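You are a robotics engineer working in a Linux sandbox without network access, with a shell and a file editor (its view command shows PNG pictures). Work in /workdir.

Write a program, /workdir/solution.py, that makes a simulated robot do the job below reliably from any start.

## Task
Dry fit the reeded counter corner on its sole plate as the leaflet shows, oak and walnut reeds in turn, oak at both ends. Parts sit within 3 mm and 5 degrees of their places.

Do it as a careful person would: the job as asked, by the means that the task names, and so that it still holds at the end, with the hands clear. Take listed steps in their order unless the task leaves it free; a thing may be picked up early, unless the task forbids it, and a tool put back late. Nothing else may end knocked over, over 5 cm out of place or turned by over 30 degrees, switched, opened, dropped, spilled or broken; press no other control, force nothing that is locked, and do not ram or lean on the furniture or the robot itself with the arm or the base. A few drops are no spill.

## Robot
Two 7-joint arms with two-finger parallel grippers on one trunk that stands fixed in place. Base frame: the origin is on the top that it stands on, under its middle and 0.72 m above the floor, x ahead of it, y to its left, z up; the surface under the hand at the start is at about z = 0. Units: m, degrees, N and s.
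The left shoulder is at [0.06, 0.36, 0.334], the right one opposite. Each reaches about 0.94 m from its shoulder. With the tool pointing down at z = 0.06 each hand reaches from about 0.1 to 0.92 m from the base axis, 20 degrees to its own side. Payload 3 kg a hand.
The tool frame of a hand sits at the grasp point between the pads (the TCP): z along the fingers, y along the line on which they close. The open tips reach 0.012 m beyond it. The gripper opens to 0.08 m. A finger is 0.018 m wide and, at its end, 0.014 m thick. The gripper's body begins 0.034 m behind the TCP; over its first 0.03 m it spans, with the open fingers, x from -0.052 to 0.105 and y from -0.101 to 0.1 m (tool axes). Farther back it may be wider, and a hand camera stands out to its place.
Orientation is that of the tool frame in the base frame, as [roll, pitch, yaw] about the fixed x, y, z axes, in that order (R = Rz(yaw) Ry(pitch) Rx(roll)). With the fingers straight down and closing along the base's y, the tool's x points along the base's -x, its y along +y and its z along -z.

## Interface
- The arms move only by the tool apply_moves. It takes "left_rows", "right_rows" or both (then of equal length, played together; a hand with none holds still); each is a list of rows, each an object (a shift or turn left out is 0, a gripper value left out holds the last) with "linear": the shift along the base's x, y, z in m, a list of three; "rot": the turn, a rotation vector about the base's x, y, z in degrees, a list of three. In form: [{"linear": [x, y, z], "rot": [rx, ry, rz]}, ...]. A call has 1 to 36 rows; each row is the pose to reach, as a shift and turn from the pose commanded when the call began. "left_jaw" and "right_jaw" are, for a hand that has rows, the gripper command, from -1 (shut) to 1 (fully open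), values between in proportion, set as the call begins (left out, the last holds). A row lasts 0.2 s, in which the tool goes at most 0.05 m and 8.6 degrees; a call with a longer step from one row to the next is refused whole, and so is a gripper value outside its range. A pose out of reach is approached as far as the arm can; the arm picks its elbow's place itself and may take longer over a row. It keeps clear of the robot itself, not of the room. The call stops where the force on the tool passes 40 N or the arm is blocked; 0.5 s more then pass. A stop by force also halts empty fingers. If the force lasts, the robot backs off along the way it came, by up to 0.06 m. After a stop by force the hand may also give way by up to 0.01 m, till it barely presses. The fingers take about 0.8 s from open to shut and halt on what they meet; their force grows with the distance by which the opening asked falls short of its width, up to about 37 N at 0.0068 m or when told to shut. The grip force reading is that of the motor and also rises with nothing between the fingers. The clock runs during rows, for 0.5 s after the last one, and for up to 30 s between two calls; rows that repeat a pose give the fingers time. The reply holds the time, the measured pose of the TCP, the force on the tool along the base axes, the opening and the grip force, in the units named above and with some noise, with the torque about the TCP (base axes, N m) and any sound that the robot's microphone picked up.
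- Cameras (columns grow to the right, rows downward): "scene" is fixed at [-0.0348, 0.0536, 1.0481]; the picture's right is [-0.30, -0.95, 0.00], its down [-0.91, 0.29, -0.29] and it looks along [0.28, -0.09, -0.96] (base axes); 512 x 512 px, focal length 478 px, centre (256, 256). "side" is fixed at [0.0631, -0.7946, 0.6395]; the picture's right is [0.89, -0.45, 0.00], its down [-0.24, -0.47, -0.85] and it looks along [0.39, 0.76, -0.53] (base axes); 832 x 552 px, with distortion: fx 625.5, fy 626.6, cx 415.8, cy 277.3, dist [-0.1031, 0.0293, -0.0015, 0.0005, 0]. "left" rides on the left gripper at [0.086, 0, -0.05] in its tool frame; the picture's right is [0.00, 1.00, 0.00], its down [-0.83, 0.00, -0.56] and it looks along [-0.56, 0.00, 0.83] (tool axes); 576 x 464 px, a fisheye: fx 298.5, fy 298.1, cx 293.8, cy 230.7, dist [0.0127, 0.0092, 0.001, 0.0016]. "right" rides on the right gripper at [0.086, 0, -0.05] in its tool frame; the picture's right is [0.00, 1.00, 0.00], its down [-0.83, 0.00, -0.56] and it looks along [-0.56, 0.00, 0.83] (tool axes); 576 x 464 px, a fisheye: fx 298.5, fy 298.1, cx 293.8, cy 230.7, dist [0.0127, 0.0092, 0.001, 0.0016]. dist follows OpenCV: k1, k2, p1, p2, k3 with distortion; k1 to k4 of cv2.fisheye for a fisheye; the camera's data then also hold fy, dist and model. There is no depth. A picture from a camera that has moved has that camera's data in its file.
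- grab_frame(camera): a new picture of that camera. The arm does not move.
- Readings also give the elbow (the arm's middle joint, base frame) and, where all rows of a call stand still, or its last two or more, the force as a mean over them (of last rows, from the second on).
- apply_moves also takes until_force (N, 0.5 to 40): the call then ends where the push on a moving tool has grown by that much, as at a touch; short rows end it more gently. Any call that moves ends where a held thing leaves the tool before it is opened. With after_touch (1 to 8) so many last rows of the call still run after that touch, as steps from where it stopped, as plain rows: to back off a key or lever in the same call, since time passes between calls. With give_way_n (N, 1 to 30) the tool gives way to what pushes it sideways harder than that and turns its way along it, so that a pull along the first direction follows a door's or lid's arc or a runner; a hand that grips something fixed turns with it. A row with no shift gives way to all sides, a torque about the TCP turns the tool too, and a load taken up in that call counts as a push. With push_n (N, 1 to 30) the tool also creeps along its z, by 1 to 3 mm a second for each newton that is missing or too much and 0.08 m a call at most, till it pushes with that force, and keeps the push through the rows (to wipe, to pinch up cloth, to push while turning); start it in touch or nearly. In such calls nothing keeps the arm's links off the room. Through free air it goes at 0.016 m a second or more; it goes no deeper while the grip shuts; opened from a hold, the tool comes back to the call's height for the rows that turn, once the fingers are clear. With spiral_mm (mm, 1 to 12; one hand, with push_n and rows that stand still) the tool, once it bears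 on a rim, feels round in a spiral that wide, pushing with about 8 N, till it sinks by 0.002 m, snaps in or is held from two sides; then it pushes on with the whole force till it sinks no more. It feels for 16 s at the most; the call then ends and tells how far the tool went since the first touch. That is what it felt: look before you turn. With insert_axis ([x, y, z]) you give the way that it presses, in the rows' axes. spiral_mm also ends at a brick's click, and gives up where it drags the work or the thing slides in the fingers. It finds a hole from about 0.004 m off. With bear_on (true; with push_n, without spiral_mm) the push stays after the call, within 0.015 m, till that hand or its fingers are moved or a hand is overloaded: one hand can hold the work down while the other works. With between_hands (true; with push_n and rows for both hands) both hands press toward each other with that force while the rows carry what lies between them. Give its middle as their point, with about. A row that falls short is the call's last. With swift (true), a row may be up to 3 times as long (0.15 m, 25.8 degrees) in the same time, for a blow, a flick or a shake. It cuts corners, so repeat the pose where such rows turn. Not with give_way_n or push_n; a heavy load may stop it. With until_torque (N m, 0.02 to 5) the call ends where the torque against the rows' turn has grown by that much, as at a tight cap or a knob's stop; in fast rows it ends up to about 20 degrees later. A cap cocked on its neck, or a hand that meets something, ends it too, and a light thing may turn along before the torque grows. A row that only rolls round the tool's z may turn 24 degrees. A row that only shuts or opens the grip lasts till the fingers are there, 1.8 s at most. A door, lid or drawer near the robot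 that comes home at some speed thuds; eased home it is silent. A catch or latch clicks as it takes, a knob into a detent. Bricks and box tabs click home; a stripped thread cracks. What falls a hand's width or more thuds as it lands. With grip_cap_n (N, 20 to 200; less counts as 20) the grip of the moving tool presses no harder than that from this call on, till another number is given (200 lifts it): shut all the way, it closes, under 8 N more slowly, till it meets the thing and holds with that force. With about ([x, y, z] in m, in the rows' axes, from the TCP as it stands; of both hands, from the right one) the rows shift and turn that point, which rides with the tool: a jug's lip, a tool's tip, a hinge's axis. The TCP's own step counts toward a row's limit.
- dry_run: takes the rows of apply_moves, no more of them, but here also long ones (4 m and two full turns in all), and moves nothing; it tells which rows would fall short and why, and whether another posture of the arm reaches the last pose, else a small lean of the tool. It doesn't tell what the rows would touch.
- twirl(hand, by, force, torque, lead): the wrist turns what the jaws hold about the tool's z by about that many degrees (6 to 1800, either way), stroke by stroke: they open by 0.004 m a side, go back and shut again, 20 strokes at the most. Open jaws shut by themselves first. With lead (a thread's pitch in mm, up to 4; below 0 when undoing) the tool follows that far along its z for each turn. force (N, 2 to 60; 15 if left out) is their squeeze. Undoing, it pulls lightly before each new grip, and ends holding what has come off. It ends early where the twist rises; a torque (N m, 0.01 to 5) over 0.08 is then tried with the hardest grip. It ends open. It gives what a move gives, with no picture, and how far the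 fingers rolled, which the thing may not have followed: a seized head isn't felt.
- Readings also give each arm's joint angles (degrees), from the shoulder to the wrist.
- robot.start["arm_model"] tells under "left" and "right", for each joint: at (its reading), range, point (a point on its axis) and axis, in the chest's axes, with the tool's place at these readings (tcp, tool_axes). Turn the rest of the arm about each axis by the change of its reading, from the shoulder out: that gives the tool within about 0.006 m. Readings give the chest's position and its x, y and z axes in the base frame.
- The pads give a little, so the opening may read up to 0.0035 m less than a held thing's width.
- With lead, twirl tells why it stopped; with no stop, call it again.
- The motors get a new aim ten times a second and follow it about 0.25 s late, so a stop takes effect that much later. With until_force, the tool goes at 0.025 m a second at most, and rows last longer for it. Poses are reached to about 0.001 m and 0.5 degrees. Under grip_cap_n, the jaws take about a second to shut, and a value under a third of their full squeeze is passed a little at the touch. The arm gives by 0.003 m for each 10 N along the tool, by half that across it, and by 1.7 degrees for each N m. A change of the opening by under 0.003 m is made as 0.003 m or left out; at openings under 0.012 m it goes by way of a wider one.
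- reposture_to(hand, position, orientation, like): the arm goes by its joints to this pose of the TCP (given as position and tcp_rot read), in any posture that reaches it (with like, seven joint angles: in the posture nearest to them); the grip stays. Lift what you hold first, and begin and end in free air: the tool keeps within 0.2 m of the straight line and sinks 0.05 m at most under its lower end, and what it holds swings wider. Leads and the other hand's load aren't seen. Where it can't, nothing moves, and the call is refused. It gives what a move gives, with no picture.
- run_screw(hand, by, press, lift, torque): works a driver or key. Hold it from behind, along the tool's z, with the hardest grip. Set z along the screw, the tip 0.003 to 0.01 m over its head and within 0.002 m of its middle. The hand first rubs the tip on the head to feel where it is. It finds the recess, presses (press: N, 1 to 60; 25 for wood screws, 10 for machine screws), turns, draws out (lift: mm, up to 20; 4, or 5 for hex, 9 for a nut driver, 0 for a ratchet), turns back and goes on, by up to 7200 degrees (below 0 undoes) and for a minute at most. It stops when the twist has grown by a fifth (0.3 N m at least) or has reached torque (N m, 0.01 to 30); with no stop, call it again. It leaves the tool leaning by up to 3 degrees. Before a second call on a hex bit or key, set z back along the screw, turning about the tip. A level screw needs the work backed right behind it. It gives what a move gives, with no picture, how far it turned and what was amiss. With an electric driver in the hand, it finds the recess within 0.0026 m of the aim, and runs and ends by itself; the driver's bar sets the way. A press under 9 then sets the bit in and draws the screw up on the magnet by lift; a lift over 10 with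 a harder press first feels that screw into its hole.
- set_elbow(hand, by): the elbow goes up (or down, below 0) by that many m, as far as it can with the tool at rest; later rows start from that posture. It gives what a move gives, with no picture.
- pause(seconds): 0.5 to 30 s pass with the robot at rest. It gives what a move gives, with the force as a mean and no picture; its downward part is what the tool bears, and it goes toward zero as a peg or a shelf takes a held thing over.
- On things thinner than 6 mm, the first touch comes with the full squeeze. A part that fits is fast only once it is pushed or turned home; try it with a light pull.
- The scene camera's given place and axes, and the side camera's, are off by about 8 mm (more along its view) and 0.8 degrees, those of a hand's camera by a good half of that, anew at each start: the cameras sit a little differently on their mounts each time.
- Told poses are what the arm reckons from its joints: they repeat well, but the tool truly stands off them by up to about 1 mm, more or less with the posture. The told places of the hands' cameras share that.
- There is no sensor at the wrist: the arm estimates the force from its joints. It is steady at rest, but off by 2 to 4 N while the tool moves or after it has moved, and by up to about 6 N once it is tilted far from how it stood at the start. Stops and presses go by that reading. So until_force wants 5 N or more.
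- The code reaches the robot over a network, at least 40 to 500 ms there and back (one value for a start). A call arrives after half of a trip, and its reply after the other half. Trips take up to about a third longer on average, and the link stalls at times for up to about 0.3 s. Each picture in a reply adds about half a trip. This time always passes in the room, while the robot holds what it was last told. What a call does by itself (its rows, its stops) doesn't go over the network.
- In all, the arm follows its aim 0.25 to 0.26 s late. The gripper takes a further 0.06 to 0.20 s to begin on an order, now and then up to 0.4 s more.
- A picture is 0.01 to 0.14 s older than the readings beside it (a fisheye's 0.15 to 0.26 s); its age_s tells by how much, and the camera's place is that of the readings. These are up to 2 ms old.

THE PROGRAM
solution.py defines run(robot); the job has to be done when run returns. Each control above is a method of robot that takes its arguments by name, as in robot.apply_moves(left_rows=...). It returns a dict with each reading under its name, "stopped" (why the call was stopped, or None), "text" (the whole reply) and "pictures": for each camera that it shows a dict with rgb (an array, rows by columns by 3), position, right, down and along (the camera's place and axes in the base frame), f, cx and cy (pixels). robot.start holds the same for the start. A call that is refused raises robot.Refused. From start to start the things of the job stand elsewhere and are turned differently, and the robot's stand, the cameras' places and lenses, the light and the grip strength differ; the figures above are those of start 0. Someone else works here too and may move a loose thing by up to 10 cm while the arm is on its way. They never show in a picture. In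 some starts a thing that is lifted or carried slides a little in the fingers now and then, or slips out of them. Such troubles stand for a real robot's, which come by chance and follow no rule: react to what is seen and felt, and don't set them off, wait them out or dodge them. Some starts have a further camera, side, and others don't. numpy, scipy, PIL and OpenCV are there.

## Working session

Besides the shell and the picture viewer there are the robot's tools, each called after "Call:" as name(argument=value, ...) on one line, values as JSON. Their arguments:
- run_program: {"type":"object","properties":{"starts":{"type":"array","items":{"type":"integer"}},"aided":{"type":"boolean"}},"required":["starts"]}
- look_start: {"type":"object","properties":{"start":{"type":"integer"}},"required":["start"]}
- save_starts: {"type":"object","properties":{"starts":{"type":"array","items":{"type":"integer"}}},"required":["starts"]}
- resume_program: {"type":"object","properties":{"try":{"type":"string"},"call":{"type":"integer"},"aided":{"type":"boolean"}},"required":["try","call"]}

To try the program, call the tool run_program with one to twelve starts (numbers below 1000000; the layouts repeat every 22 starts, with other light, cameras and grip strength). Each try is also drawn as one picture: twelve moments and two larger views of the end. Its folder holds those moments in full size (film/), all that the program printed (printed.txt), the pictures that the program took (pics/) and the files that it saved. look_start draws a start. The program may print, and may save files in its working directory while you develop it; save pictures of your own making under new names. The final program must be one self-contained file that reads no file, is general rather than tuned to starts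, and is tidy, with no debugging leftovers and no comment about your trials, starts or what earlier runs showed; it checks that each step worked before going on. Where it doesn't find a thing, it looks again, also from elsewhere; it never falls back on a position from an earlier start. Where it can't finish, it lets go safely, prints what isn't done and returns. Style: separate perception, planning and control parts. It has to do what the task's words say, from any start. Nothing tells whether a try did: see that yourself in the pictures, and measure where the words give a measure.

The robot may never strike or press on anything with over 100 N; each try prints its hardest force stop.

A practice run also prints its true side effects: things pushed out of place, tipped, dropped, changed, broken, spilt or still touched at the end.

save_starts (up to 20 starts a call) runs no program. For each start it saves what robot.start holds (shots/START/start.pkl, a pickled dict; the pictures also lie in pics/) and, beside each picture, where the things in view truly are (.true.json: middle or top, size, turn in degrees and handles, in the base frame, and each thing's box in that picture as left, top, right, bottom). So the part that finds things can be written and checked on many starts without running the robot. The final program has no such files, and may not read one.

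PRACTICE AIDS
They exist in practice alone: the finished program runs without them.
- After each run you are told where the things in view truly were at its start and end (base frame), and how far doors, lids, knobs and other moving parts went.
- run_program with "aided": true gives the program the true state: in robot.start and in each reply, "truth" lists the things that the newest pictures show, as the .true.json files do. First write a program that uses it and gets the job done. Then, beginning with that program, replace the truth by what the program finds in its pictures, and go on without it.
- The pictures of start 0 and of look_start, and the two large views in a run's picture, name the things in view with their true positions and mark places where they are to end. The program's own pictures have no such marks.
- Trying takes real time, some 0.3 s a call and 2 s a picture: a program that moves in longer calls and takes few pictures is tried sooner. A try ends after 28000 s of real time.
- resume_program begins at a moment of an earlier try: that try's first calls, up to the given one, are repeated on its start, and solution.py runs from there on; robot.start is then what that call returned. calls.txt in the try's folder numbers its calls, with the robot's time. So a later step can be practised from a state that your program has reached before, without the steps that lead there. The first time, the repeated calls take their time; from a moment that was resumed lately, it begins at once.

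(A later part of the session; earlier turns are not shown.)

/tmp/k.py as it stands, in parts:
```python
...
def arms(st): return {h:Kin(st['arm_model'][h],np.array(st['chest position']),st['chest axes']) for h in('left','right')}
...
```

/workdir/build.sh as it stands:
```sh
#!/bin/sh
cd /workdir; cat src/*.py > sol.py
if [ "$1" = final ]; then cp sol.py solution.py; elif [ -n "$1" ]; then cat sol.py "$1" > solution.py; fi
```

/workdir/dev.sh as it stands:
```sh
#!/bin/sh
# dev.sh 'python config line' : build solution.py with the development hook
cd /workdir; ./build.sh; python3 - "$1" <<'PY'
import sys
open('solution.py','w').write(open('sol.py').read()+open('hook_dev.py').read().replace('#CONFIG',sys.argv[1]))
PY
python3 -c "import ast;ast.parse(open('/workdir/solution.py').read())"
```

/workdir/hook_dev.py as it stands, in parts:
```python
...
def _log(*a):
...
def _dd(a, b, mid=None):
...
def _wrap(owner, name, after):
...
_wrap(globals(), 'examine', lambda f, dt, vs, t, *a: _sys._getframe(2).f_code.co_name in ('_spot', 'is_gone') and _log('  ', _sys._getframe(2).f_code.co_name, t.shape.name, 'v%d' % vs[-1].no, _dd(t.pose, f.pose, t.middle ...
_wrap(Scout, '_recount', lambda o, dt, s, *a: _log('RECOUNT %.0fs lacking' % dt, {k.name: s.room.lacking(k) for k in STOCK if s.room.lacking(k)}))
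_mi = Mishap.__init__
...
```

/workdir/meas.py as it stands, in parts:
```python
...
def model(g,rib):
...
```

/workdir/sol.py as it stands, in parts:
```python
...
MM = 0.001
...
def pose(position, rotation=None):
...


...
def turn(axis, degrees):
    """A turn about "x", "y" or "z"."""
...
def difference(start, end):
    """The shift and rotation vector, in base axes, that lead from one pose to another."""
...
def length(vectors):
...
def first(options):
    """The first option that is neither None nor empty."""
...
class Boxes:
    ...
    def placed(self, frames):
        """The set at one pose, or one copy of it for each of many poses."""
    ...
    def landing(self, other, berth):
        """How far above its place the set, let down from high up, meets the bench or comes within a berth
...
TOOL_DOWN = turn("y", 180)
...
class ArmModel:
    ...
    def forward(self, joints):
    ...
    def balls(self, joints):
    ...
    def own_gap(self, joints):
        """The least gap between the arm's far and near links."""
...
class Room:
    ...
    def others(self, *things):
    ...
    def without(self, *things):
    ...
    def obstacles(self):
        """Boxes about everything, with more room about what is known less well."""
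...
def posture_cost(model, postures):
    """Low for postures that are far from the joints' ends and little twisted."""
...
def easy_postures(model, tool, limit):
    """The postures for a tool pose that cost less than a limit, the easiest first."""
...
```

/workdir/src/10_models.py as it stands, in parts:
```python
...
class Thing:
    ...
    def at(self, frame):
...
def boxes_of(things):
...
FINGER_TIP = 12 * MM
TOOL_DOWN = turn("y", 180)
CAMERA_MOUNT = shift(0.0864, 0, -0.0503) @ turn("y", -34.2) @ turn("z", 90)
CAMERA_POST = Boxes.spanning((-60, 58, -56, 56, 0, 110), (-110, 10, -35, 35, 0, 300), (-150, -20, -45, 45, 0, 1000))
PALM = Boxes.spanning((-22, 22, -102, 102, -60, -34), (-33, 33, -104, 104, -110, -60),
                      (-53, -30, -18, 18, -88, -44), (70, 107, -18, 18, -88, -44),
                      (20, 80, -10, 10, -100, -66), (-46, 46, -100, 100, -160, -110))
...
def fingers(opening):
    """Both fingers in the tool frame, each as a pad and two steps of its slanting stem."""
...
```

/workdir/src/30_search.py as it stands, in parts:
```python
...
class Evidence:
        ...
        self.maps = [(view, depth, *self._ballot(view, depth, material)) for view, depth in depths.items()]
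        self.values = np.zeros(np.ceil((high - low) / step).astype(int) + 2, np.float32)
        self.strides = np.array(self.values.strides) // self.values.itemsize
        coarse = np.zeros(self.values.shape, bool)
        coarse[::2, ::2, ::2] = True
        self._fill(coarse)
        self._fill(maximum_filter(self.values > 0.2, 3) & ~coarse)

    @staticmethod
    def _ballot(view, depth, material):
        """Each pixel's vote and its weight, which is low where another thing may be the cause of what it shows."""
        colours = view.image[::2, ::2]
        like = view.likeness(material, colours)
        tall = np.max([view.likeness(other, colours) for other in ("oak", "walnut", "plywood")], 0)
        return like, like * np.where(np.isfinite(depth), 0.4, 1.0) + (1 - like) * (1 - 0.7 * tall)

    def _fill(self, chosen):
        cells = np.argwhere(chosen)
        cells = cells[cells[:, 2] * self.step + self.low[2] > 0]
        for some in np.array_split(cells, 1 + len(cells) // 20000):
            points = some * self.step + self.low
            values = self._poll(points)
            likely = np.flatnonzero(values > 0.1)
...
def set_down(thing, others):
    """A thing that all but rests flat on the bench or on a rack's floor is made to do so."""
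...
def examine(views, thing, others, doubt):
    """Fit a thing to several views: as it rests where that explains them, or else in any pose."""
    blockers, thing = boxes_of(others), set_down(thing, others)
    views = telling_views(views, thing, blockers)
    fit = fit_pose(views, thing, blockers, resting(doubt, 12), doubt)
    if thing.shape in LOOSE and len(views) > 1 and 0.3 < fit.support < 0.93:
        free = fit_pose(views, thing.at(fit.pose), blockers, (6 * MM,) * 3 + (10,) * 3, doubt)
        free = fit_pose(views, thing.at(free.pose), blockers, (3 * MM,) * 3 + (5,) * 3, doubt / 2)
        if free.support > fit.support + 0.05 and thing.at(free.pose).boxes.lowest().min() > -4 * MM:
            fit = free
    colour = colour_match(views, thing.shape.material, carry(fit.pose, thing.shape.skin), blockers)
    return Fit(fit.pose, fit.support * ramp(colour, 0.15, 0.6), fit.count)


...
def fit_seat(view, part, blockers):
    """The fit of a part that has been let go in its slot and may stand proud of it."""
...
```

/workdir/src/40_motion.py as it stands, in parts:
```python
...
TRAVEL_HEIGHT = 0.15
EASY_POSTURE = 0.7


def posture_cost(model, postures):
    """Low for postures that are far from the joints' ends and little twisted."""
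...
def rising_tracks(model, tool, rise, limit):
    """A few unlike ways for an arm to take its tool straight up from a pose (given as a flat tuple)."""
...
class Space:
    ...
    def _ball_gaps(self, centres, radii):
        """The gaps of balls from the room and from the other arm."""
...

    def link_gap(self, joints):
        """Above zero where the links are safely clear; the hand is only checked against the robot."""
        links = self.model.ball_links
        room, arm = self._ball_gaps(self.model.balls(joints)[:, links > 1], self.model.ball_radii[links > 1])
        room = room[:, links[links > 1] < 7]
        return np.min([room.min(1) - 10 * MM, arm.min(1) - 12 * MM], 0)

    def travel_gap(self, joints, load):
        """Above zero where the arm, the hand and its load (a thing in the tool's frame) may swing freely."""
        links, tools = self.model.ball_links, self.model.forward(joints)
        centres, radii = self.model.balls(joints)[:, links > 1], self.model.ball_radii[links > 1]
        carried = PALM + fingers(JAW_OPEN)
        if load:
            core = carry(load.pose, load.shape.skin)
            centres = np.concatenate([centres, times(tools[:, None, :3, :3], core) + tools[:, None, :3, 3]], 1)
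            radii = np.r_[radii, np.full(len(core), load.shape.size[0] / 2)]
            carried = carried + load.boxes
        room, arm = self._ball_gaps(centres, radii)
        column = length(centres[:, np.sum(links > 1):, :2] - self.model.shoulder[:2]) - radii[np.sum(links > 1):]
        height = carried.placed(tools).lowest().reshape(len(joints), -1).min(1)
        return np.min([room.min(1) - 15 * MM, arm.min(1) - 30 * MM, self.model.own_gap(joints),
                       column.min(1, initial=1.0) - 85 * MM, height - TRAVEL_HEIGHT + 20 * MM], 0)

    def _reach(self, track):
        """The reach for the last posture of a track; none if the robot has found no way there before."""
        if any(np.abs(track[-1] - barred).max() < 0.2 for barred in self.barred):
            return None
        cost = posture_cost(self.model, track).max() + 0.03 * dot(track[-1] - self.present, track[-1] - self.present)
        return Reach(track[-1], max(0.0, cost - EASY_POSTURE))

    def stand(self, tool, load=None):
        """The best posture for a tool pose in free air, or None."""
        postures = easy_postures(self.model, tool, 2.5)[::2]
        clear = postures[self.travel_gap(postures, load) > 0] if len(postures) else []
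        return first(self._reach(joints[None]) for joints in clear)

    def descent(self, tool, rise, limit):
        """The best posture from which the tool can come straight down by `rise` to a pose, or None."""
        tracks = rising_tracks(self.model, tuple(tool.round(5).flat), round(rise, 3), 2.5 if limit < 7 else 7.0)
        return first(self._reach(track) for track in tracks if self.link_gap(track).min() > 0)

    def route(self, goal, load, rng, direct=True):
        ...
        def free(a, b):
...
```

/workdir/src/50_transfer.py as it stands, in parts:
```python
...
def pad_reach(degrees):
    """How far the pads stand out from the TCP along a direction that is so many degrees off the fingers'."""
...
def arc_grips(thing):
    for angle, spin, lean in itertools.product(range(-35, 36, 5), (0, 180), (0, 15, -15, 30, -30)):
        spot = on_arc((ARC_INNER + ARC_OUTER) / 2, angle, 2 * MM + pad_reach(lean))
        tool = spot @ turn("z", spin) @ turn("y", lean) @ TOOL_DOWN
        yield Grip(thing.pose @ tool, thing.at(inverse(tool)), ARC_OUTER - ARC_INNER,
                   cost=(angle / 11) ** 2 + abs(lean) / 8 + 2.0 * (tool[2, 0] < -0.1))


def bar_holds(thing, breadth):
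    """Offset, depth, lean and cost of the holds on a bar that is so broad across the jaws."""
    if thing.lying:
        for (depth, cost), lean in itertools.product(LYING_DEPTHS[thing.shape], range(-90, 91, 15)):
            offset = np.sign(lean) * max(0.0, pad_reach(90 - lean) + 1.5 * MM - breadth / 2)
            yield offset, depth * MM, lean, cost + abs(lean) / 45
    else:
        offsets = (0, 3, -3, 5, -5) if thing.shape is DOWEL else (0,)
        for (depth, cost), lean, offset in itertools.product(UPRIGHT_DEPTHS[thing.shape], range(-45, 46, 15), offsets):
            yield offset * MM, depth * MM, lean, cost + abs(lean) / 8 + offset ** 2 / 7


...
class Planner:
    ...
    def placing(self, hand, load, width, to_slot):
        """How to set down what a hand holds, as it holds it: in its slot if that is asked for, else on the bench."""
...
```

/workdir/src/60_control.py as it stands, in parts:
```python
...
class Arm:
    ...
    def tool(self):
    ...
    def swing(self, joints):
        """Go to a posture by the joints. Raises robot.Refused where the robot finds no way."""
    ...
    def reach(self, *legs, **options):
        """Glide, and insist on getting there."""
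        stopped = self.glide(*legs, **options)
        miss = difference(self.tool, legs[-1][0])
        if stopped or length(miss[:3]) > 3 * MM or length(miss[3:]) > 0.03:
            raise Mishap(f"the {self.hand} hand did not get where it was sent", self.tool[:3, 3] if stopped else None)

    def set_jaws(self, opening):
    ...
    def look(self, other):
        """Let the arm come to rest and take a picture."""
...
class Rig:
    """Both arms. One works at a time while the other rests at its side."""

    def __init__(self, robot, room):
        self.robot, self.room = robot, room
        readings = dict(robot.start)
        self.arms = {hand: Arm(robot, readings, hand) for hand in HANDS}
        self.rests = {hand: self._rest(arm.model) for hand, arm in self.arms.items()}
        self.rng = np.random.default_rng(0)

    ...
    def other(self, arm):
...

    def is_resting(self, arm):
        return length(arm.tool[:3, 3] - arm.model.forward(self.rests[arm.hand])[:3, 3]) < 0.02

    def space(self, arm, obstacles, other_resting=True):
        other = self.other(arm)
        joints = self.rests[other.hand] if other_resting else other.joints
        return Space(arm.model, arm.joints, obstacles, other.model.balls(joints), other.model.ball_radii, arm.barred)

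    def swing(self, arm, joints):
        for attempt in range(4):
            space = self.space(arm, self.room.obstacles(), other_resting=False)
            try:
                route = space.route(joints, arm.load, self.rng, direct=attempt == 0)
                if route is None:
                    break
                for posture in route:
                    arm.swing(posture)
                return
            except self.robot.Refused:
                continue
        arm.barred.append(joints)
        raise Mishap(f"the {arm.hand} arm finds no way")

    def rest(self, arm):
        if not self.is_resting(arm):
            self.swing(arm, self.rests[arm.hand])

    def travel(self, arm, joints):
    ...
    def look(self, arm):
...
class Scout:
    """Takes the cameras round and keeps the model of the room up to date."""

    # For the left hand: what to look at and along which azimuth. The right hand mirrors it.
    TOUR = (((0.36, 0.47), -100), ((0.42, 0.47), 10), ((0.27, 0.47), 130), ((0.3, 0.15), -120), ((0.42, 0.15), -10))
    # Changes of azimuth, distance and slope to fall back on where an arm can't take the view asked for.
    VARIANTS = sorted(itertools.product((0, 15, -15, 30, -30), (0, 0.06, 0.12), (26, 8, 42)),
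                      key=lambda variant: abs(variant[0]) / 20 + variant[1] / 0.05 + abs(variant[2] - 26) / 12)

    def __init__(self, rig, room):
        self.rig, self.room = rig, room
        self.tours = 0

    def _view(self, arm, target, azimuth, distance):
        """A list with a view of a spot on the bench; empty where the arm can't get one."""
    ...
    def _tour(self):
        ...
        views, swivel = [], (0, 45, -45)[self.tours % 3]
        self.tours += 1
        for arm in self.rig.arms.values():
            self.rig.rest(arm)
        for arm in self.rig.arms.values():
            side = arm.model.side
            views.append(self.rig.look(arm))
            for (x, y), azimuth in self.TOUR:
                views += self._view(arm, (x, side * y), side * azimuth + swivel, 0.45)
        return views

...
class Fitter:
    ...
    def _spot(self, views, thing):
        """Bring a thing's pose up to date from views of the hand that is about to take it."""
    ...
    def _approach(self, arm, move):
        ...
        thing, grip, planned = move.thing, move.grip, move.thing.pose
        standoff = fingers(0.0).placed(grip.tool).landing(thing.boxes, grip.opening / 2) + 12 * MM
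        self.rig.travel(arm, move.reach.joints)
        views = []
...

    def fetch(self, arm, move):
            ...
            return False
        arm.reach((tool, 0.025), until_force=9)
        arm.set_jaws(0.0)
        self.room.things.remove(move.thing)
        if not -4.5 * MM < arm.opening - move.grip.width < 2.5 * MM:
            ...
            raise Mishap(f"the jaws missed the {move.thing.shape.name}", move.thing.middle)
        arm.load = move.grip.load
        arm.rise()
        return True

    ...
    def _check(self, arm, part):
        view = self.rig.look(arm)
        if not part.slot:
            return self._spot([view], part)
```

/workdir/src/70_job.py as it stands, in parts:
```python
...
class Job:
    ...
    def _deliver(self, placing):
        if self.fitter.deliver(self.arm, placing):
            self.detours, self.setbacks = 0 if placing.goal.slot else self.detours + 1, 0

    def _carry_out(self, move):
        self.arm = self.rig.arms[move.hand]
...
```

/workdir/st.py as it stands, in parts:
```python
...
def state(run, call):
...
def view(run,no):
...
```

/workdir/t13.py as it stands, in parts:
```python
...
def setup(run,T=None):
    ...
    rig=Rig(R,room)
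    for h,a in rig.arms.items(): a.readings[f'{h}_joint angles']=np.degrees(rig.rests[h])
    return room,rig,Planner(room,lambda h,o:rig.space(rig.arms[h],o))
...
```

```bash
cd /workdir; cat runs/010_start3/log.txt | cut -c1-200
```

```text
[166 424s] PLAN 1s right top rib [312.91 395.63   9.  ] -> slot4 cost 0.2/0.3/0.0 lean 0 open 78
[168 429s] REFUSED reposture_to it found no way there; nothing moved
[168 429s] no 0.5 (31, array([7, 1]))
[169 429s] REFUSED reposture_to it found no way there; nothing moved
[169 429s] no 0.65 (32, array([5, 1]))
[170 429s] REFUSED reposture_to it found no way there; nothing moved
[170 429s] no 0.75 (25, array([5, 1]))
[171 430s] REFUSED reposture_to it found no way there; nothing moved
[171 430s] no 0.8 (22, array([5, 1]))
[172 430s] REFUSED reposture_to it found no way there; nothing moved
[172 430s] no 0.85 (20, array([5, 1]))
[173 430s] REFUSED reposture_to it found no way there; nothing moved
[173 430s] no 0.9 (19, array([5, 1]))
[174 430s] REFUSED reposture_to it found no way there; nothing moved
[174 430s] no 0.95 (19, array([5, 1]))
[175 431s] REFUSED reposture_to it found no way there; nothing moved
[175 431s] no 1.0 (20, array([5, 1]))
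[176 432s] [-0.03  0.9   0.32]
[180 439s] REFUSED reposture_to it found no way there; nothing moved
[180 439s] no 0.5 (23, array([7, 1]))
[181 439s] REFUSED reposture_to it found no way there; nothing moved
[181 439s] no 0.65 (19, array([7, 1]))
[182 439s] REFUSED reposture_to it found no way there; nothing moved
[182 439s] no 0.75 (22, array([7, 1]))
[183 439s] REFUSED reposture_to it found no way there; nothing moved
[183 439s] no 0.8 (25, array([7, 1]))
[184 440s] REFUSED reposture_to it found no way there; nothing moved
[184 440s] no 0.85 (28, array([5, 1]))
[185 440s] REFUSED reposture_to it found no way there; nothing moved
[185 440s] no 0.9 (26, array([5, 1]))
[186 440s] REFUSED reposture_to it found no way there; nothing moved
[186 440s] no 0.95 (24, array([5, 1]))
[187 441s] REFUSED reposture_to it found no way there; nothing moved
[187 441s] no 1.0 (23, array([5, 1]))
[188 441s] [-0.35  0.7   0.23]
[192 448s] ok 0.5 (54, array([7, 1])) [ 1.27 -0.39 -1.66 -0.39  1.11  0.03 -0.37]
[193 449s] ok 0.65 (45, array([7, 1])) [ 1.06 -0.56 -1.69 -0.22  1.61 -0.16 -0.64]
[194 450s] ok 0.75 (44, array([7, 1])) [-0.17  0.26  0.58 -0.21 -0.3   0.45  0.12]
[195 451s] ok 0.8 (46, array([7, 1])) [ 0.66 -0.43 -1.33 -0.25  1.3  -0.15 -0.5 ]
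[196 452s] ok 0.85 (48, array([7, 1])) [ 1.59 -1.12 -3.14 -0.09  2.9  -0.85 -0.83]
[197 453s] ok 0.9 (51, array([7, 1])) [ 0.72 -0.8  -1.95  0.16  2.   -0.74 -0.55]
[198 454s] ok 0.95 (56, array([7, 1])) [ 1.35 -1.69 -3.86  0.62  3.7  -1.54 -0.87]
[199 456s] ok 1.0 (61, array([7, 1])) [ 0.99 -1.08 -2.58  0.07  2.6  -0.74 -0.8 ]
[200 458s] END open 14
```

```bash
cd /workdir; cat > t16.py <<'E'
from st import *
job=state('009_start3',166)
a=job.rig.arms['right']; o=job.rig.arms['left']
print(np.degrees(job.rig.rests['left']),np.degrees(job.rig.rests['right']))
goals=[]
for x,y in ((.3,.4),(.25,.35),(.35,.45),(.25,.25),(.2,.2),(.4,.4)):
    for z in (.16,.02):
        P=np.concatenate([easy_postures(a.model,pose((x,y,z))@turn('z',yaw)@TOOL_DOWN,1.5) for yaw in (0,180)]); goals.append(P)
def rate(q):
    oc=o.model.balls(q); out=[]
    for P in goals:
        if not len(P): out.append(-99); continue
        c=a.model.balls(P); d=(length(c[:,:,None]-oc)-a.model.ball_radii[:,None]-o.model.ball_radii).min((1,2)); k=posture_cost(a.model,P)
        out.append(round(d[k<k.min()+.5].max()*1e3))
    return out
print(rate(job.rig.rests['left']))
for q in ((-150,0,0,130,0,60,-45),(15,-60,0,100,0,90,-45),(15,-45,0,110,0,30,0),(15,-45,-60,130,0,60,0),(0,-45,-70,130,-30,70,0),(15,-30,-80,130,-30,60,0),(15,0,-90,130,0,50,0),(15,-20,-90,130,-20,50,0),(15,-20,-110,130,-20,50,0)):
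    q=np.radians(q); T=o.model.forward(q); print(np.degrees(q),T[:3,3],T[:3,2],T[:3,0],rate(q))
E
python3 t16.py
```

```text
[-51.292 -46.426   1.573 140.445   1.14   85.971 -80.291] [-51.295 -46.436   1.557 140.442   1.131  85.988 -80.291]
[11, 32, -2, 41, -99, -99, 52, 67, 45, 61, -99, -99]
[-150.    0.    0.  130.    0.   60.  -45.] [-0.356  0.6    0.247] [ 0.15  -0.087 -0.985] [ 0.25  -0.961  0.123] [55, 46, 50, 47, -99, -99, 89, 88, 61, 61, -99, -99]
[ 15. -60.   0. 100.   0.  90. -45.] [0.22  0.317 0.845] [ 0.74  -0.198 -0.643] [-0.256  0.801 -0.542] [55, 46, 41, 47, -99, -99, 89, 88, 61, 61, -99, -99]
[ 15. -45.   0. 110.   0.  30.   0.] [0.409 0.266 0.923] [ 0.962 -0.258 -0.087] [-0.084  0.022 -0.996] [55, 46, 41, 47, -99, -99, 89, 88, 61, 61, -99, -99]
[ 15. -45. -60. 130.   0.  60.   0.] [0.391 0.702 0.443] [ 0.574 -0.31  -0.758] [-0.676 -0.702 -0.225] [55, 46, 41, 47, -99, -99, 89, 88, 61, 61, -99, -99]
[  0. -45. -70. 130. -30.  70.   0.] [0.169 0.816 0.336] [ 0.221 -0.085 -0.972] [-0.6   -0.797 -0.067] [55, 46, 26, 47, -99, -99, 84, 88, 61, 61, -99, -99]
[ 15. -30. -80. 130. -30.  60.   0.] [0.239 0.826 0.28 ] [ 0.056 -0.038 -0.998] [-0.68  -0.733 -0.01 ] [55, 46, 41, 47, -99, -99, 89, 88, 61, 61, -99, -99]
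[ 15.   0. -90. 130.   0.  50.   0.] [0.194 0.86  0.26 ] [ 0. -0. -1.] [-0.259 -0.966 -0.   ] [55, 46, 41, 47, -99, -99, 89, 88, 61, 61, -99, -99]
[ 15. -20. -90. 130. -20.  50.   0.] [0.186 0.866 0.256] [ 0.089  0.007 -0.996] [-0.462 -0.886 -0.047] [55, 46, 41, 47, -99, -99, 89, 88, 61, 61, -99, -99]
[  15.  -20. -110.  130.  -20.   50.    0.] [0.015 0.867 0.196] [ 0.07  -0.083 -0.994] [-0.151 -0.986  0.071] [55, 46, 41, 47, -99, -99, 89, 88, 61, 61, -99, -99]
```

```bash
cd /workdir
cat > t16.py <<'E'
from st import *
job=state('009_start3',166)
o=job.rig.arms['left']
for q in ((15,-60,0,100,0,90,-45),(15,-55,0,115,0,100,-45),(15,-55,0,110,0,105,-45),(15,-50,0,115,0,105,-45),(10,-55,0,120,0,100,-45)):
    q=np.radians(q); T=o.model.forward(q); print(np.degrees(q),T[:3,3],T[:3,2],T[:3,0],o.model.own_gap(q),o.model.balls(q)[:,2].max(),o.model.balls(q)[:,0].min())
E
python3 t16.py
```

```text
[ 15. -60.   0. 100.   0.  90. -45.] [0.22  0.317 0.845] [ 0.74  -0.198 -0.643] [-0.256  0.801 -0.542] 0.32586749396991443 0.9993039027997126 -0.18603417984534032
[ 15. -55.   0. 115.   0. 100. -45.] [0.285 0.3   0.682] [ 0.33  -0.089 -0.94 ] [-0.459  0.855 -0.242] 0.3023498623833406 0.9074685072122712 -0.15743463418618078
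[ 15. -55.   0. 110.   0. 105. -45.] [0.262 0.306 0.706] [ 0.33  -0.089 -0.94 ] [-0.459  0.855 -0.242] 0.2901965789161517 0.9318484073293576 -0.15743463418618078
[ 15. -50.   0. 115.   0. 105. -45.] [0.298 0.296 0.649] [ 0.168 -0.045 -0.985] [-0.49   0.863 -0.123] 0.29019657891616185 0.8852513883159039 -0.13570878005449594
[ 10. -55.   0. 120.   0. 100. -45.] [0.296 0.319 0.643] [ 0.255 -0.045 -0.966] [-0.55   0.815 -0.183] 0.2840899233253696 0.8746318916993867 -0.15717137579087953
```

```bash
cd /workdir; python3 - <<'E'
import re
def sub(f,a,b,n=1):
    s=open(f).read(); assert s.count(a)>=1,(f,a); open(f,'w').write(s.replace(a,b) if n==0 else s.replace(a,b,n))
sub('src/10_models.py','(-150, -20, -45, 45, 0, 1000))','(-150, -20, -45, 45, 0, 1000),\n                             (-200, 60, -130, 130, 930, 1200))')
sub('src/10_models.py','TOOL_DOWN = turn("y", 180)\n','TOOL_DOWN = turn("y", 180)\nREST = np.radians([15, -60, 0, 105, 0, 105, -45])\n')
sub('src/30_search.py','''            fit = free
''','''            fit = replace(free, pose=set_down(thing.at(free.pose), others).pose)
''')
f='src/40_motion.py'
sub(f,'EASY_POSTURE = 0.7\n','EASY_POSTURE = 0.7\n# The room to keep between the arms: the robot asks for more in a swing than in a straight move.\nARM_BERTH, SWING_BERTH = 22 * MM, 44 * MM\n')
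sub(f,'''    def link_gap(self, joints):
        """Above zero where the links are safely clear; the hand is only checked against the robot."""
        links = self.model.ball_links
        room, arm = self._ball_gaps(self.model.balls(joints)[:, links > 1], self.model.ball_radii[links > 1])
        room = room[:, links[links > 1] < 7]
        return np.min([room.min(1) - 10 * MM, arm.min(1) - 12 * MM], 0)
''','''    def _is_clear(self, track):
        """Whether the links are safely clear along a rising track; the hand is only checked against the robot."""
        links = self.model.ball_links
        room, arm = self._ball_gaps(self.model.balls(track)[:, links > 1], self.model.ball_radii[links > 1])
        return room[:, links[links > 1] < 7].min() > 10 * MM and arm.min() > ARM_BERTH and arm[-1].min() > SWING_BERTH

    def _is_barred(self, tool):
        """Whether the hand has already failed at about this place and turn."""
        steps = [difference(barred, tool) for barred in self.barred]
        return any(length(step[:2]) < 8 * MM and length(step[3:]) < 0.4 for step in steps)
''')
sub(f,'arm.min(1) - 30 * MM','arm.min(1) - SWING_BERTH')
sub(f,'''        """The reach for the last posture of a track; none if the robot has found no way there before."""
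        if any(np.abs(track[-1] - barred).max() < 0.2 for barred in self.barred):
            return None
''','''        """The reach for the last posture of a track."""
''')
sub(f,'''        postures = easy_postures(self.model, tool, 2.5)[::2]
''','''        postures = [] if self._is_barred(tool) else easy_postures(self.model, tool, 2.5)[::2]
''')
sub(f,'''        tracks = rising_tracks(self.model, tuple(tool.round(5).flat), round(rise, 3), 2.5 if limit < 7 else 7.0)
        return first(self._reach(track) for track in tracks if self.link_gap(track).min() > 0)
''','''        if self._is_barred(tool):
            return None
        tracks = rising_tracks(self.model, tuple(tool.round(5).flat), round(rise, 3), 2.5 if limit < 7 else 7.0)
        return first(self._reach(track) for track in tracks if self._is_clear(track))
''')
f='src/50_transfer.py'
sub(f,'angle, 2 * MM + pad_reach(lean))','angle, 3.5 * MM + pad_reach(lean))')
sub(f,'pad_reach(90 - lean) + 1.5 * MM - breadth / 2','pad_reach(90 - lean) + 2.2 * MM - breadth / 2')
f='src/60_control.py'
sub(f,'if stopped or length(miss[:3]) > 3 * MM','if length(miss[:3]) > 3 * MM')
sub(f,'''        self.rests = {hand: self._rest(arm.model) for hand, arm in self.arms.items()}
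''','')
sub(f,'''    @staticmethod
    def _rest(model):
        place = model.shoulder * (1, 1, 0) + (0.2, model.side * 0.23, 0.46)
        postures = model.postures(pose(place) @ turn("z", -30 * model.side) @ TOOL_DOWN)
        return postures[posture_cost(model, postures).argmin()]

''','')
sub(f,'One works at a time while the other rests at its side.','One works at a time while the other rests, leaning back.')
sub(f,'''    def is_resting(self, arm):
        return length(arm.tool[:3, 3] - arm.model.forward(self.rests[arm.hand])[:3, 3]) < 0.02

''','')
sub(f,'joints = self.rests[other.hand] if other_resting','joints = REST if other_resting')
sub(f,'arm.barred.append(joints)','arm.barred.append(arm.model.forward(joints))')
sub(f,'''        if not self.is_resting(arm):
            self.swing(arm, self.rests[arm.hand])
''','''        if length(arm.tool[:3, 3] - arm.model.forward(REST)[:3, 3]) > 0.02:
            self.swing(arm, REST)
''')
sub(f,'''    # For the left hand: what to look at and along which azimuth. The right hand mirrors it.
    TOUR = (((0.36, 0.47), -100), ((0.42, 0.47), 10), ((0.27, 0.47), 130), ((0.3, 0.15), -120), ((0.42, 0.15), -10))
''','''    # For the left hand: the x and y to look at, the azimuth and the distance. The right hand mirrors it.
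    TOUR = ((0.4, 0.51, -30, 0.55), (0.36, 0.47, -100, 0.45), (0.42, 0.47, 10, 0.45), (0.27, 0.47, 130, 0.45),
            (0.3, 0.15, -120, 0.45), (0.42, 0.15, -10, 0.45))
''')
sub(f,'''        for arm in self.rig.arms.values():
            self.rig.rest(arm)
        for arm in self.rig.arms.values():
            side = arm.model.side
            views.append(self.rig.look(arm))
            for (x, y), azimuth in self.TOUR:
                views += self._view(arm, (x, side * y), side * azimuth + swivel, 0.45)
''','''        for arm, (x, y, azimuth, distance) in itertools.product(self.rig.arms.values(), self.TOUR):
            views += self._view(arm, (x, arm.model.side * y), arm.model.side * azimuth + swivel, distance)
''')
sub(f,'''        standoff = fingers(0.0).placed(grip.tool).landing(thing.boxes, grip.opening / 2) + 12 * MM
''','''        hand = (PALM + fingers(grip.opening)).placed(grip.tool)
        standoff = 12 * MM + max(fingers(0.0).placed(grip.tool).landing(thing.boxes, grip.opening / 2),
                                 hand.landing(self.room.without(thing).obstacles(), 6 * MM))
''')
sub(f,'''        arm.reach((tool, 0.025), until_force=9)
        arm.set_jaws(0.0)
''','''        arm.barred.append(tool)
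        arm.reach((tool, 0.025), until_force=9)
        arm.set_jaws(0.0)
''')
sub(f,'''        arm.load = move.grip.load
''','''        arm.barred.pop()
        arm.load = move.grip.load
''')
sub(f,'''        if not part.slot:
            return self._spot([view], part)
''','''        if not part.slot:
            return self._spot([view], part)
        fit_seat(view, part, boxes_of(self.room.others(part)))
''')
f='src/70_job.py'
sub(f,'''            self.detours, self.setbacks = 0 if placing.goal.slot else self.detours + 1, 0
''','''            self.detours, self.setbacks = 0 if placing.goal.slot else self.detours + 1, 0
            self.arm.barred.clear()
''')
sub('t13.py','np.degrees(rig.rests[h])','np.degrees(REST)')
sub('hook_dev.py',"_wrap(Scout, '_recount'","_wrap(globals(), 'fit_seat', lambda f, dt, v, p, b: _log('  seat v%d' % v.no, _dd(p.pose, f.pose, p.middle), 'sup %.2f n %d' % (f.support, f.count)))\n_wrap(Scout, '_recount'")
E
./build.sh; cat par.sh; python3 t9.py 008_start20 | tail -5; T=500 ./par.sh t13.py 007_start0 007_start1 007_start19 008_start5 008_start7 008_start20
```

```text
#!/bin/bash
# par.sh script args... : split the args over two processes
export OMP_NUM_THREADS=1 OPENBLAS_NUM_THREADS=1; s=$1; shift; a=("$@"); n=$(( (${#a[@]}+1)/2 ))
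timeout ${T:-550} python3 $s "${a[@]:0:n}" > o1.txt 2>&1 & timeout ${T:-550} python3 $s "${a[@]:n}" > o2.txt 2>&1; wait; cat o1.txt o2.txt
008_start20 3s |leaf 1/1 7s|cart 2/2 1s|rack 2/2 2s|top  1/1 2s|cap 1/1 2s|oak  5/5 12s|waln 4/4 9s|stud 4/4 9s|dowe 3/3 3s
     leaflet sup 0.80 err 0 lean 0 [ 0.648 -0.095  0.133]; 
007_start0: PARK dowe:l 0.0/0.0/0.0[0.5  0.03 0.01] | 5s
007_start1: stud:r 1.5/0.0/0.0 | PARK stud:l 4.3/0.0/0.1 lean29[0.4  0.18 0.05] | stud:r 1.5/0.0/1.8 | DRAG top :l 0.0/1.4/0.0 lean14 7s[0.21 0.64 0.01] | top :l 4.0/0.0/0.9 lean29 | oak :l 0.0/0.8/1.3 | oak :l 1.9/0.0/1.5 lean15 | PARK oak :l 0.0/0.0/0.0[0.4  0.18 0.05] | PARK oak :l 0.0/0.0/0.0[0.4  0.18 0.05] | waln:r 1.9/0.0/0.3 lean14 | waln:r 1.9/0.0/0.3 lean14 | waln:l 1.9/0.0/0.7 lean15 | waln:l 3.8/0.0/0.7 lean30 | dowe:r 8.1/0.0/0.0 8s | cap:r 2.0/0.4/0.0 | 43s
007_start19: PARK stud:l 1.7/0.0/1.2 lean14 5s[ 0.4  -0.11  0.05] | DRAG stud:r 0.0/1.6/0.0 lean14 8s[ 0.44 -0.62  0.01] | stud:r 4.0/0.0/0.8 lean45 | STUCK stud34s
008_start5: DRAG cap:l 0.0/0.0/0.0 lean14[ 0.27 -0.37  0.01] | stud:l 1.7/0.0/0.0 lean14 | dowe:r 0.0/0.6/0.7 | 6s
008_start7: stud:r 1.5/0.0/0.0 | PARK stud:l 1.5/0.0/0.0[0.4  0.2  0.05] | stud:r 1.5/0.0/1.8 | DRAG top :l 0.0/1.9/0.0 lean14[0.2  0.63 0.01] | top :l 4.0/0.3/0.8 lean29 | oak :l 0.0/0.6/1.3 | oak :l 1.9/0.0/1.5 lean15 | PARK oak :l 0.0/0.0/0.1[0.4  0.2  0.05] | PARK oak :l 0.0/0.0/0.1[0.4  0.2  0.05] | waln:r 1.9/0.0/0.3 lean14 | waln:r 1.9/0.0/0.3 lean14 | waln:l 0.0/0.0/2.6 | waln:l 3.8/0.0/0.7 lean30 | dowe:r 2.5/0.2/0.1 lean14 | PARK cap:l 0.0/0.0/0.0[ 0.2  -0.06  0.01] | 30s
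008_start20: PARK dowe:l 1.9/0.0/0.0 lean14 4s[0.42 0.25 0.01] | PARK dowe:l 0.0/0.0/0.3[0.2  0.03 0.01] | stud:r 1.9/0.0/1.3 lean14 | stud:r 1.9/0.0/2.4 lean15 | top :l 0.2/1.4/0.4 | dowe:r 1.8/0.0/2.1 4s | DRAG cap:r 0.0/1.3/0.0 lean29 7s[ 0.22 -0.65  0.01] | cap:r 2.1/0.4/0.4 lean15 | 22s
```

```bash
cd /workdir; ./dev.sh '_STOP = lambda job: job.setbacks > 3 or _N[0] > 900'
```

```text
(no output)
```

Call:
run_program(starts=[3,0,1,14], aided=true)

```text
start 3: the program ran to its end; ended at 1568 s after 898 calls; force stops 0; side effects: none; picture: runs/011_start3/film.png
truly, at the start (base frame, m): curved top rib middle [0.317, 0.395, 0.009], turned -96.0 degrees; curved oak cap middle [0.219, -0.165, 0.011], turned -142.0 degrees; oak reed middle [0.446, 0.421, 0.059], turned -87.0 degrees; walnut reed middle [0.449, 0.367, 0.059], turned -87.0 degrees; oak reed middle [0.452, 0.313, 0.059], turned -87.0 degrees; walnut reed middle [0.503, 0.397, 0.059], turned -87.0 degrees; oak reed middle [0.506, 0.343, 0.059], turned -87.0 degrees; walnut reed middle [0.455, 0.259, 0.059], turned -87.0 degrees; oak reed middle [0.509, 0.289, 0.059], turned -87.0 degrees; walnut reed middle [0.512, 0.235, 0.059], turned -87.0 degrees; oak reed middle [0.458, 0.205, 0.059], turned -87.0 degrees; plywood stud middle [0.532, -0.38, 0.051], turned -115.0 degrees; plywood stud middle [0.527, -0.153, 0.051], turned 144.0 degrees; plywood stud middle [0.519, -0.331, 0.051], turned -173.0 degrees; plywood stud middle [0.406, -0.049, 0.051], turned -180.0 degrees; beech dowel middle [0.412, -0.403, 0.014], turned 98.0 degrees
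truly, at the end (base frame, m): curved top rib middle [0.307, 0.314, 0.009], turned -60.0 degrees; curved oak cap middle [0.255, -0.214, 0.011], turned 120.0 degrees; oak reed middle [0.446, 0.421, 0.059], turned -87.0 degrees; walnut reed middle [0.449, 0.367, 0.059], turned -87.0 degrees; oak reed middle [0.452, 0.313, 0.059], turned -87.0 degrees; walnut reed middle [0.503, 0.397, 0.059], turned -87.0 degrees; oak reed middle [0.506, 0.343, 0.059], turned -87.0 degrees; walnut reed middle [0.455, 0.259, 0.059], turned -87.0 degrees; oak reed middle [0.509, 0.289, 0.059], turned -87.0 degrees; walnut reed middle [0.512, 0.235, 0.059], turned -87.0 degrees; oak reed middle [0.458, 0.205, 0.059], turned -87.0 degrees; plywood stud middle [0.284, 0.018, 0.059], turned -78.0 degrees; plywood stud middle [0.31, -0.039, 0.059], turned 126.0 degrees; plywood stud middle [0.284, 0.082, 0.059], turned 78.0 degrees; plywood stud middle [0.31, 0.139, 0.059], turned 54.0 degrees; beech dowel middle [0.412, -0.403, 0.014], turned 98.0 degrees
Setback: the holes of the sole plate can't be made out.
Setback: the holes of the sole plate can't be made out.
Setback: the holes of the sole plate can't be made out.
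Setback: the holes of the sole plate can't be made out.
Setback: the holes of the sole plate can't be made out.
Setback: the holes of the sole plate can't be made out.
Setback: the holes of the sole plate can't be made out.
Setback: the holes of the sole plate can't be made out.
Setback: the holes of the sole plate can't be made out.
Setback: the holes of the sole plate can't be made out.
Setback: the holes of the sole plate can't be made out.
Setback: the holes of the sole plate can't be made out.
Setback: the holes of the sole plate can't be made out.
Setback: the holes of the sole plate can't be made out.
Setback: the holes of the sole plate can't be made out.
Setback: the holes of the sole plate can't be made out.
Setback: the holes of the sole plate can't be made out.
Setback: the holes of the sole plate can't be made out.
Not fitted: top rib, oak reed, oak reed, oak reed, oak reed, oak reed, walnut reed, walnut reed, walnut reed, walnut reed, dowel, dowel, dowel, cap

start 0: the program ran to its end; ended at 1759 s after 905 calls; force stops 0; side effects: none; picture: runs/011_start0/film.png
truly, at the start (base frame, m): curved top rib middle [0.205, 0.225, 0.009], turned -107.0 degrees; curved oak cap middle [0.19, -0.176, 0.011], turned 9.0 degrees; oak reed middle [0.427, 0.347, 0.059], turned -90.0 degrees; walnut reed middle [0.428, 0.293, 0.059], turned -90.0 degrees; oak reed middle [0.428, 0.239, 0.059], turned -90.0 degrees; walnut reed middle [0.483, 0.32, 0.059], turned -90.0 degrees; oak reed middle [0.484, 0.266, 0.059], turned -90.0 degrees; walnut reed middle [0.428, 0.185, 0.059], turned -90.0 degrees; oak reed middle [0.484, 0.212, 0.059], turned -90.0 degrees; walnut reed middle [0.485, 0.158, 0.059], turned -90.0 degrees; oak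 reed middle [0.429, 0.131, 0.059], turned -90.0 degrees; plywood stud middle [0.51, -0.134, 0.051], turned -85.0 degrees; plywood stud middle [0.52, -0.395, 0.051], turned -24.0 degrees; plywood stud middle [0.426, -0.026, 0.051], turned 167.0 degrees; plywood stud middle [0.309, -0.127, 0.032], turned -147.0 degrees; beech dowel middle [0.19, -0.055, 0.014], turned 136.0 degrees
truly, at the end (base frame, m): curved top rib middle [0.274, 0.314, 0.009], turned 60.0 degrees; curved oak cap middle [0.19, -0.176, 0.011], turned 9.0 degrees; oak reed middle [0.427, 0.347, 0.059], turned -90.0 degrees; walnut reed middle [0.428, 0.293, 0.059], turned -90.0 degrees; oak reed middle [0.428, 0.239, 0.059], turned -90.0 degrees; walnut reed middle [0.483, 0.32, 0.059], turned -90.0 degrees; oak reed middle [0.484, 0.266, 0.059], turned -90.0 degrees; walnut reed middle [0.428, 0.185, 0.059], turned -90.0 degrees; oak reed middle [0.484, 0.212, 0.059], turned -90.0 degrees; walnut reed middle [0.485, 0.158, 0.059], turned -90.0 degrees; oak reed middle [0.429, 0.131, 0.059], turned -90.0 degrees; plywood stud middle [0.284, 0.081, 0.059], turned 79.0 degrees; plywood stud middle [0.284, 0.019, 0.059], turned 102.0 degrees; plywood stud middle [0.31, 0.139, 0.059], turned 54.0 degrees; plywood stud middle [0.31, -0.039, 0.059], turned 126.0 degrees; beech dowel middle [0.19, -0.055, 0.014], turned 136.0 degrees
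Setback: the holes of the sole plate can't be made out.
Setback: the holes of the sole plate can't be made out.
Setback: the holes of the sole plate can't be made out.
Setback: the holes of the sole plate can't be made out.
Setback: the holes of the sole plate can't be made out.
Setback: the holes of the sole plate can't be made out.
Setback: the holes of the sole plate can't be made out.
Setback: the holes of the sole plate can't be made out.
Setback: the holes of the sole plate can't be made out.
Setback: the holes of the sole plate can't be made out.
Setback: the holes of the sole plate can't be made out.
Setback: the holes of the sole plate can't be made out.
Setback: the holes of the sole plate can't be made out.
Setback: the holes of the sole plate can't be made out.
Setback: the holes of the sole plate can't be made out.
Setback: the holes of the sole plate can't be made out.
Setback: the holes of the sole plate can't be made out.
Setback: the holes of the sole plate can't be made out.
Not fitted: top rib, oak reed, oak reed, oak reed, oak reed, oak reed, walnut reed, walnut reed, walnut reed, walnut reed, dowel, dowel, dowel, cap

start 1: the program ran to its end; ended at 1479 s after 772 calls; force stops 1, the hardest at 40 N; side effects: none; picture: runs/011_start1/film.png
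truly, at the start (base frame, m): curved top rib middle [0.137, 0.607, 0.009], turned 55.0 degrees; curved oak cap middle [0.192, -0.039, 0.011], turned -85.0 degrees; oak reed middle [0.392, 0.559, 0.059], turned -95.0 degrees; walnut reed middle [0.387, 0.505, 0.059], turned -95.0 degrees; oak reed middle [0.382, 0.451, 0.059], turned -95.0 degrees; walnut reed middle [0.445, 0.526, 0.059], turned -95.0 degrees; oak reed middle [0.44, 0.473, 0.059], turned -95.0 degrees; walnut reed middle [0.377, 0.397, 0.059], turned -95.0 degrees; oak reed middle [0.435, 0.419, 0.059], turned -95.0 degrees; walnut reed middle [0.43, 0.365, 0.059], turned -95.0 degrees; oak reed middle [0.372, 0.343, 0.059], turned -95.0 degrees; plywood stud middle [0.295, 0.038, 0.051], turned -134.0 degrees; plywood stud middle [0.488, 0.195, 0.051], turned -89.0 degrees; plywood stud middle [0.4, -0.253, 0.051], turned 105.0 degrees; plywood stud middle [0.538, -0.063, 0.02], turned 89.0 degrees; beech dowel middle [0.476, -0.221, 0.014], turned -1.0 degrees
truly, at the end (base frame, m): curved top rib middle [0.239, 0.2, 0.103], turned -90.0 degrees; curved oak cap middle [0.192, -0.039, 0.011], turned -85.0 degrees; oak reed middle [0.392, 0.558, 0.059], turned -95.0 degrees; walnut reed middle [0.387, 0.505, 0.059], turned -95.0 degrees; oak reed middle [0.245, 0.088, 0.059], turned -168.0 degrees; walnut reed middle [0.445, 0.526, 0.059], turned -95.0 degrees; oak reed middle [0.397, 0.18, 0.053], turned -135.0 degrees; walnut reed middle [0.377, 0.397, 0.059], turned -95.0 degrees; oak reed middle [0.216, 0.141, 0.059], turned -121.0 degrees; walnut reed middle [0.43, 0.365, 0.059], turned -95.0 degrees; oak reed middle [0.245, 0.312, 0.059], turned 11.0 degrees; plywood stud middle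 [0.26, 0.111, 0.059], turned -54.0 degrees; plywood stud middle [0.26, 0.29, 0.059], turned 54.0 degrees; plywood stud middle [0.234, 0.168, 0.059], turned 102.0 degrees; plywood stud middle [0.234, 0.232, 0.059], turned 78.0 degrees; beech dowel middle [0.476, -0.221, 0.014], turned -1.0 degrees
Setback: the top rib is not where it was.
Setback: the right arm finds no way.
Setback: the right arm finds no way.
Setback: the right arm finds no way.
Setback: the right arm finds no way.
Not fitted: oak reed, oak reed, walnut reed, walnut reed, walnut reed, walnut reed, dowel, dowel, dowel, cap

start 14: the program ran to its end; ended at 1074 s after 637 calls; force stops 1, the hardest at 40 N; side effects: none; picture: runs/011_start14/film.png
truly, at the start (base frame, m): curved top rib middle [0.273, 0.146, 0.009], turned -102.0 degrees; curved oak cap middle [0.219, -0.52, 0.011], turned 163.0 degrees; oak reed middle [0.444, 0.246, 0.059], turned -86.0 degrees; walnut reed middle [0.448, 0.192, 0.059], turned -86.0 degrees; oak reed middle [0.451, 0.138, 0.059], turned -86.0 degrees; walnut reed middle [0.502, 0.223, 0.059], turned -86.0 degrees; oak reed middle [0.505, 0.169, 0.059], turned -86.0 degrees; walnut reed middle [0.454, 0.085, 0.059], turned -86.0 degrees; oak reed middle [0.509, 0.115, 0.059], turned -86.0 degrees; walnut reed middle [0.512, 0.061, 0.059], turned -86.0 degrees; oak reed middle [0.458, 0.031, 0.059], turned -86.0 degrees; plywood stud middle [0.486, -0.103, 0.051], turned -144.0 degrees; plywood stud middle [0.52, -0.358, 0.051], turned -137.0 degrees; plywood stud middle [0.532, -0.222, 0.009], turned -14.0 degrees; plywood stud middle [0.347, -0.296, 0.051], turned -71.0 degrees; beech dowel middle [0.499, -0.047, 0.014],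 turned -59.0 degrees
truly, at the end (base frame, m): curved top rib middle [0.289, -0.15, 0.103], turned -90.0 degrees; curved oak cap middle [0.289, -0.15, 0.123], turned -91.0 degrees; oak reed middle [0.295, -0.262, 0.059], turned -141.0 degrees; walnut reed middle [0.258, -0.12, 0.059], turned 147.0 degrees; oak reed middle [0.266, -0.091, 0.059], turned 98.0 degrees; walnut reed middle [0.258, -0.18, 0.059], turned -157.0 degrees; oak reed middle [0.266, -0.209, 0.059], turned -99.0 degrees; walnut reed middle [0.278, -0.063, 0.059], turned 143.0 degrees; oak reed middle [0.256, -0.15, 0.059], turned 179.0 degrees; walnut reed middle [0.278, -0.237, 0.059], turned -68.0 degrees; oak reed middle [0.295, -0.038, 0.059], turned 85.0 degrees; plywood stud middle [0.31, -0.239, 0.059], turned 126.0 degrees; plywood stud middle [0.285, -0.118, 0.059], turned -102.0 degrees; plywood stud middle [0.284, -0.181, 0.059], turned 102.0 degrees; plywood stud middle [0.31, -0.061, 0.059], turned 54.0 degrees; beech dowel middle [0.294, -0.212, 0.114], turned -123.0 degrees
Setback: the right hand did not get where it was sent.
Setback: the walnut reed slipped out of the left hand.
Setback: the walnut reed slipped out of the left hand.
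Setback: the left hand did not get where it was sent.
Setback: the cap is not where it was.
The corner is dry fitted.
```

```bash
cd /workdir; ls runs | tail -4
```

```text
011_start0
011_start1
011_start14
011_start3
```

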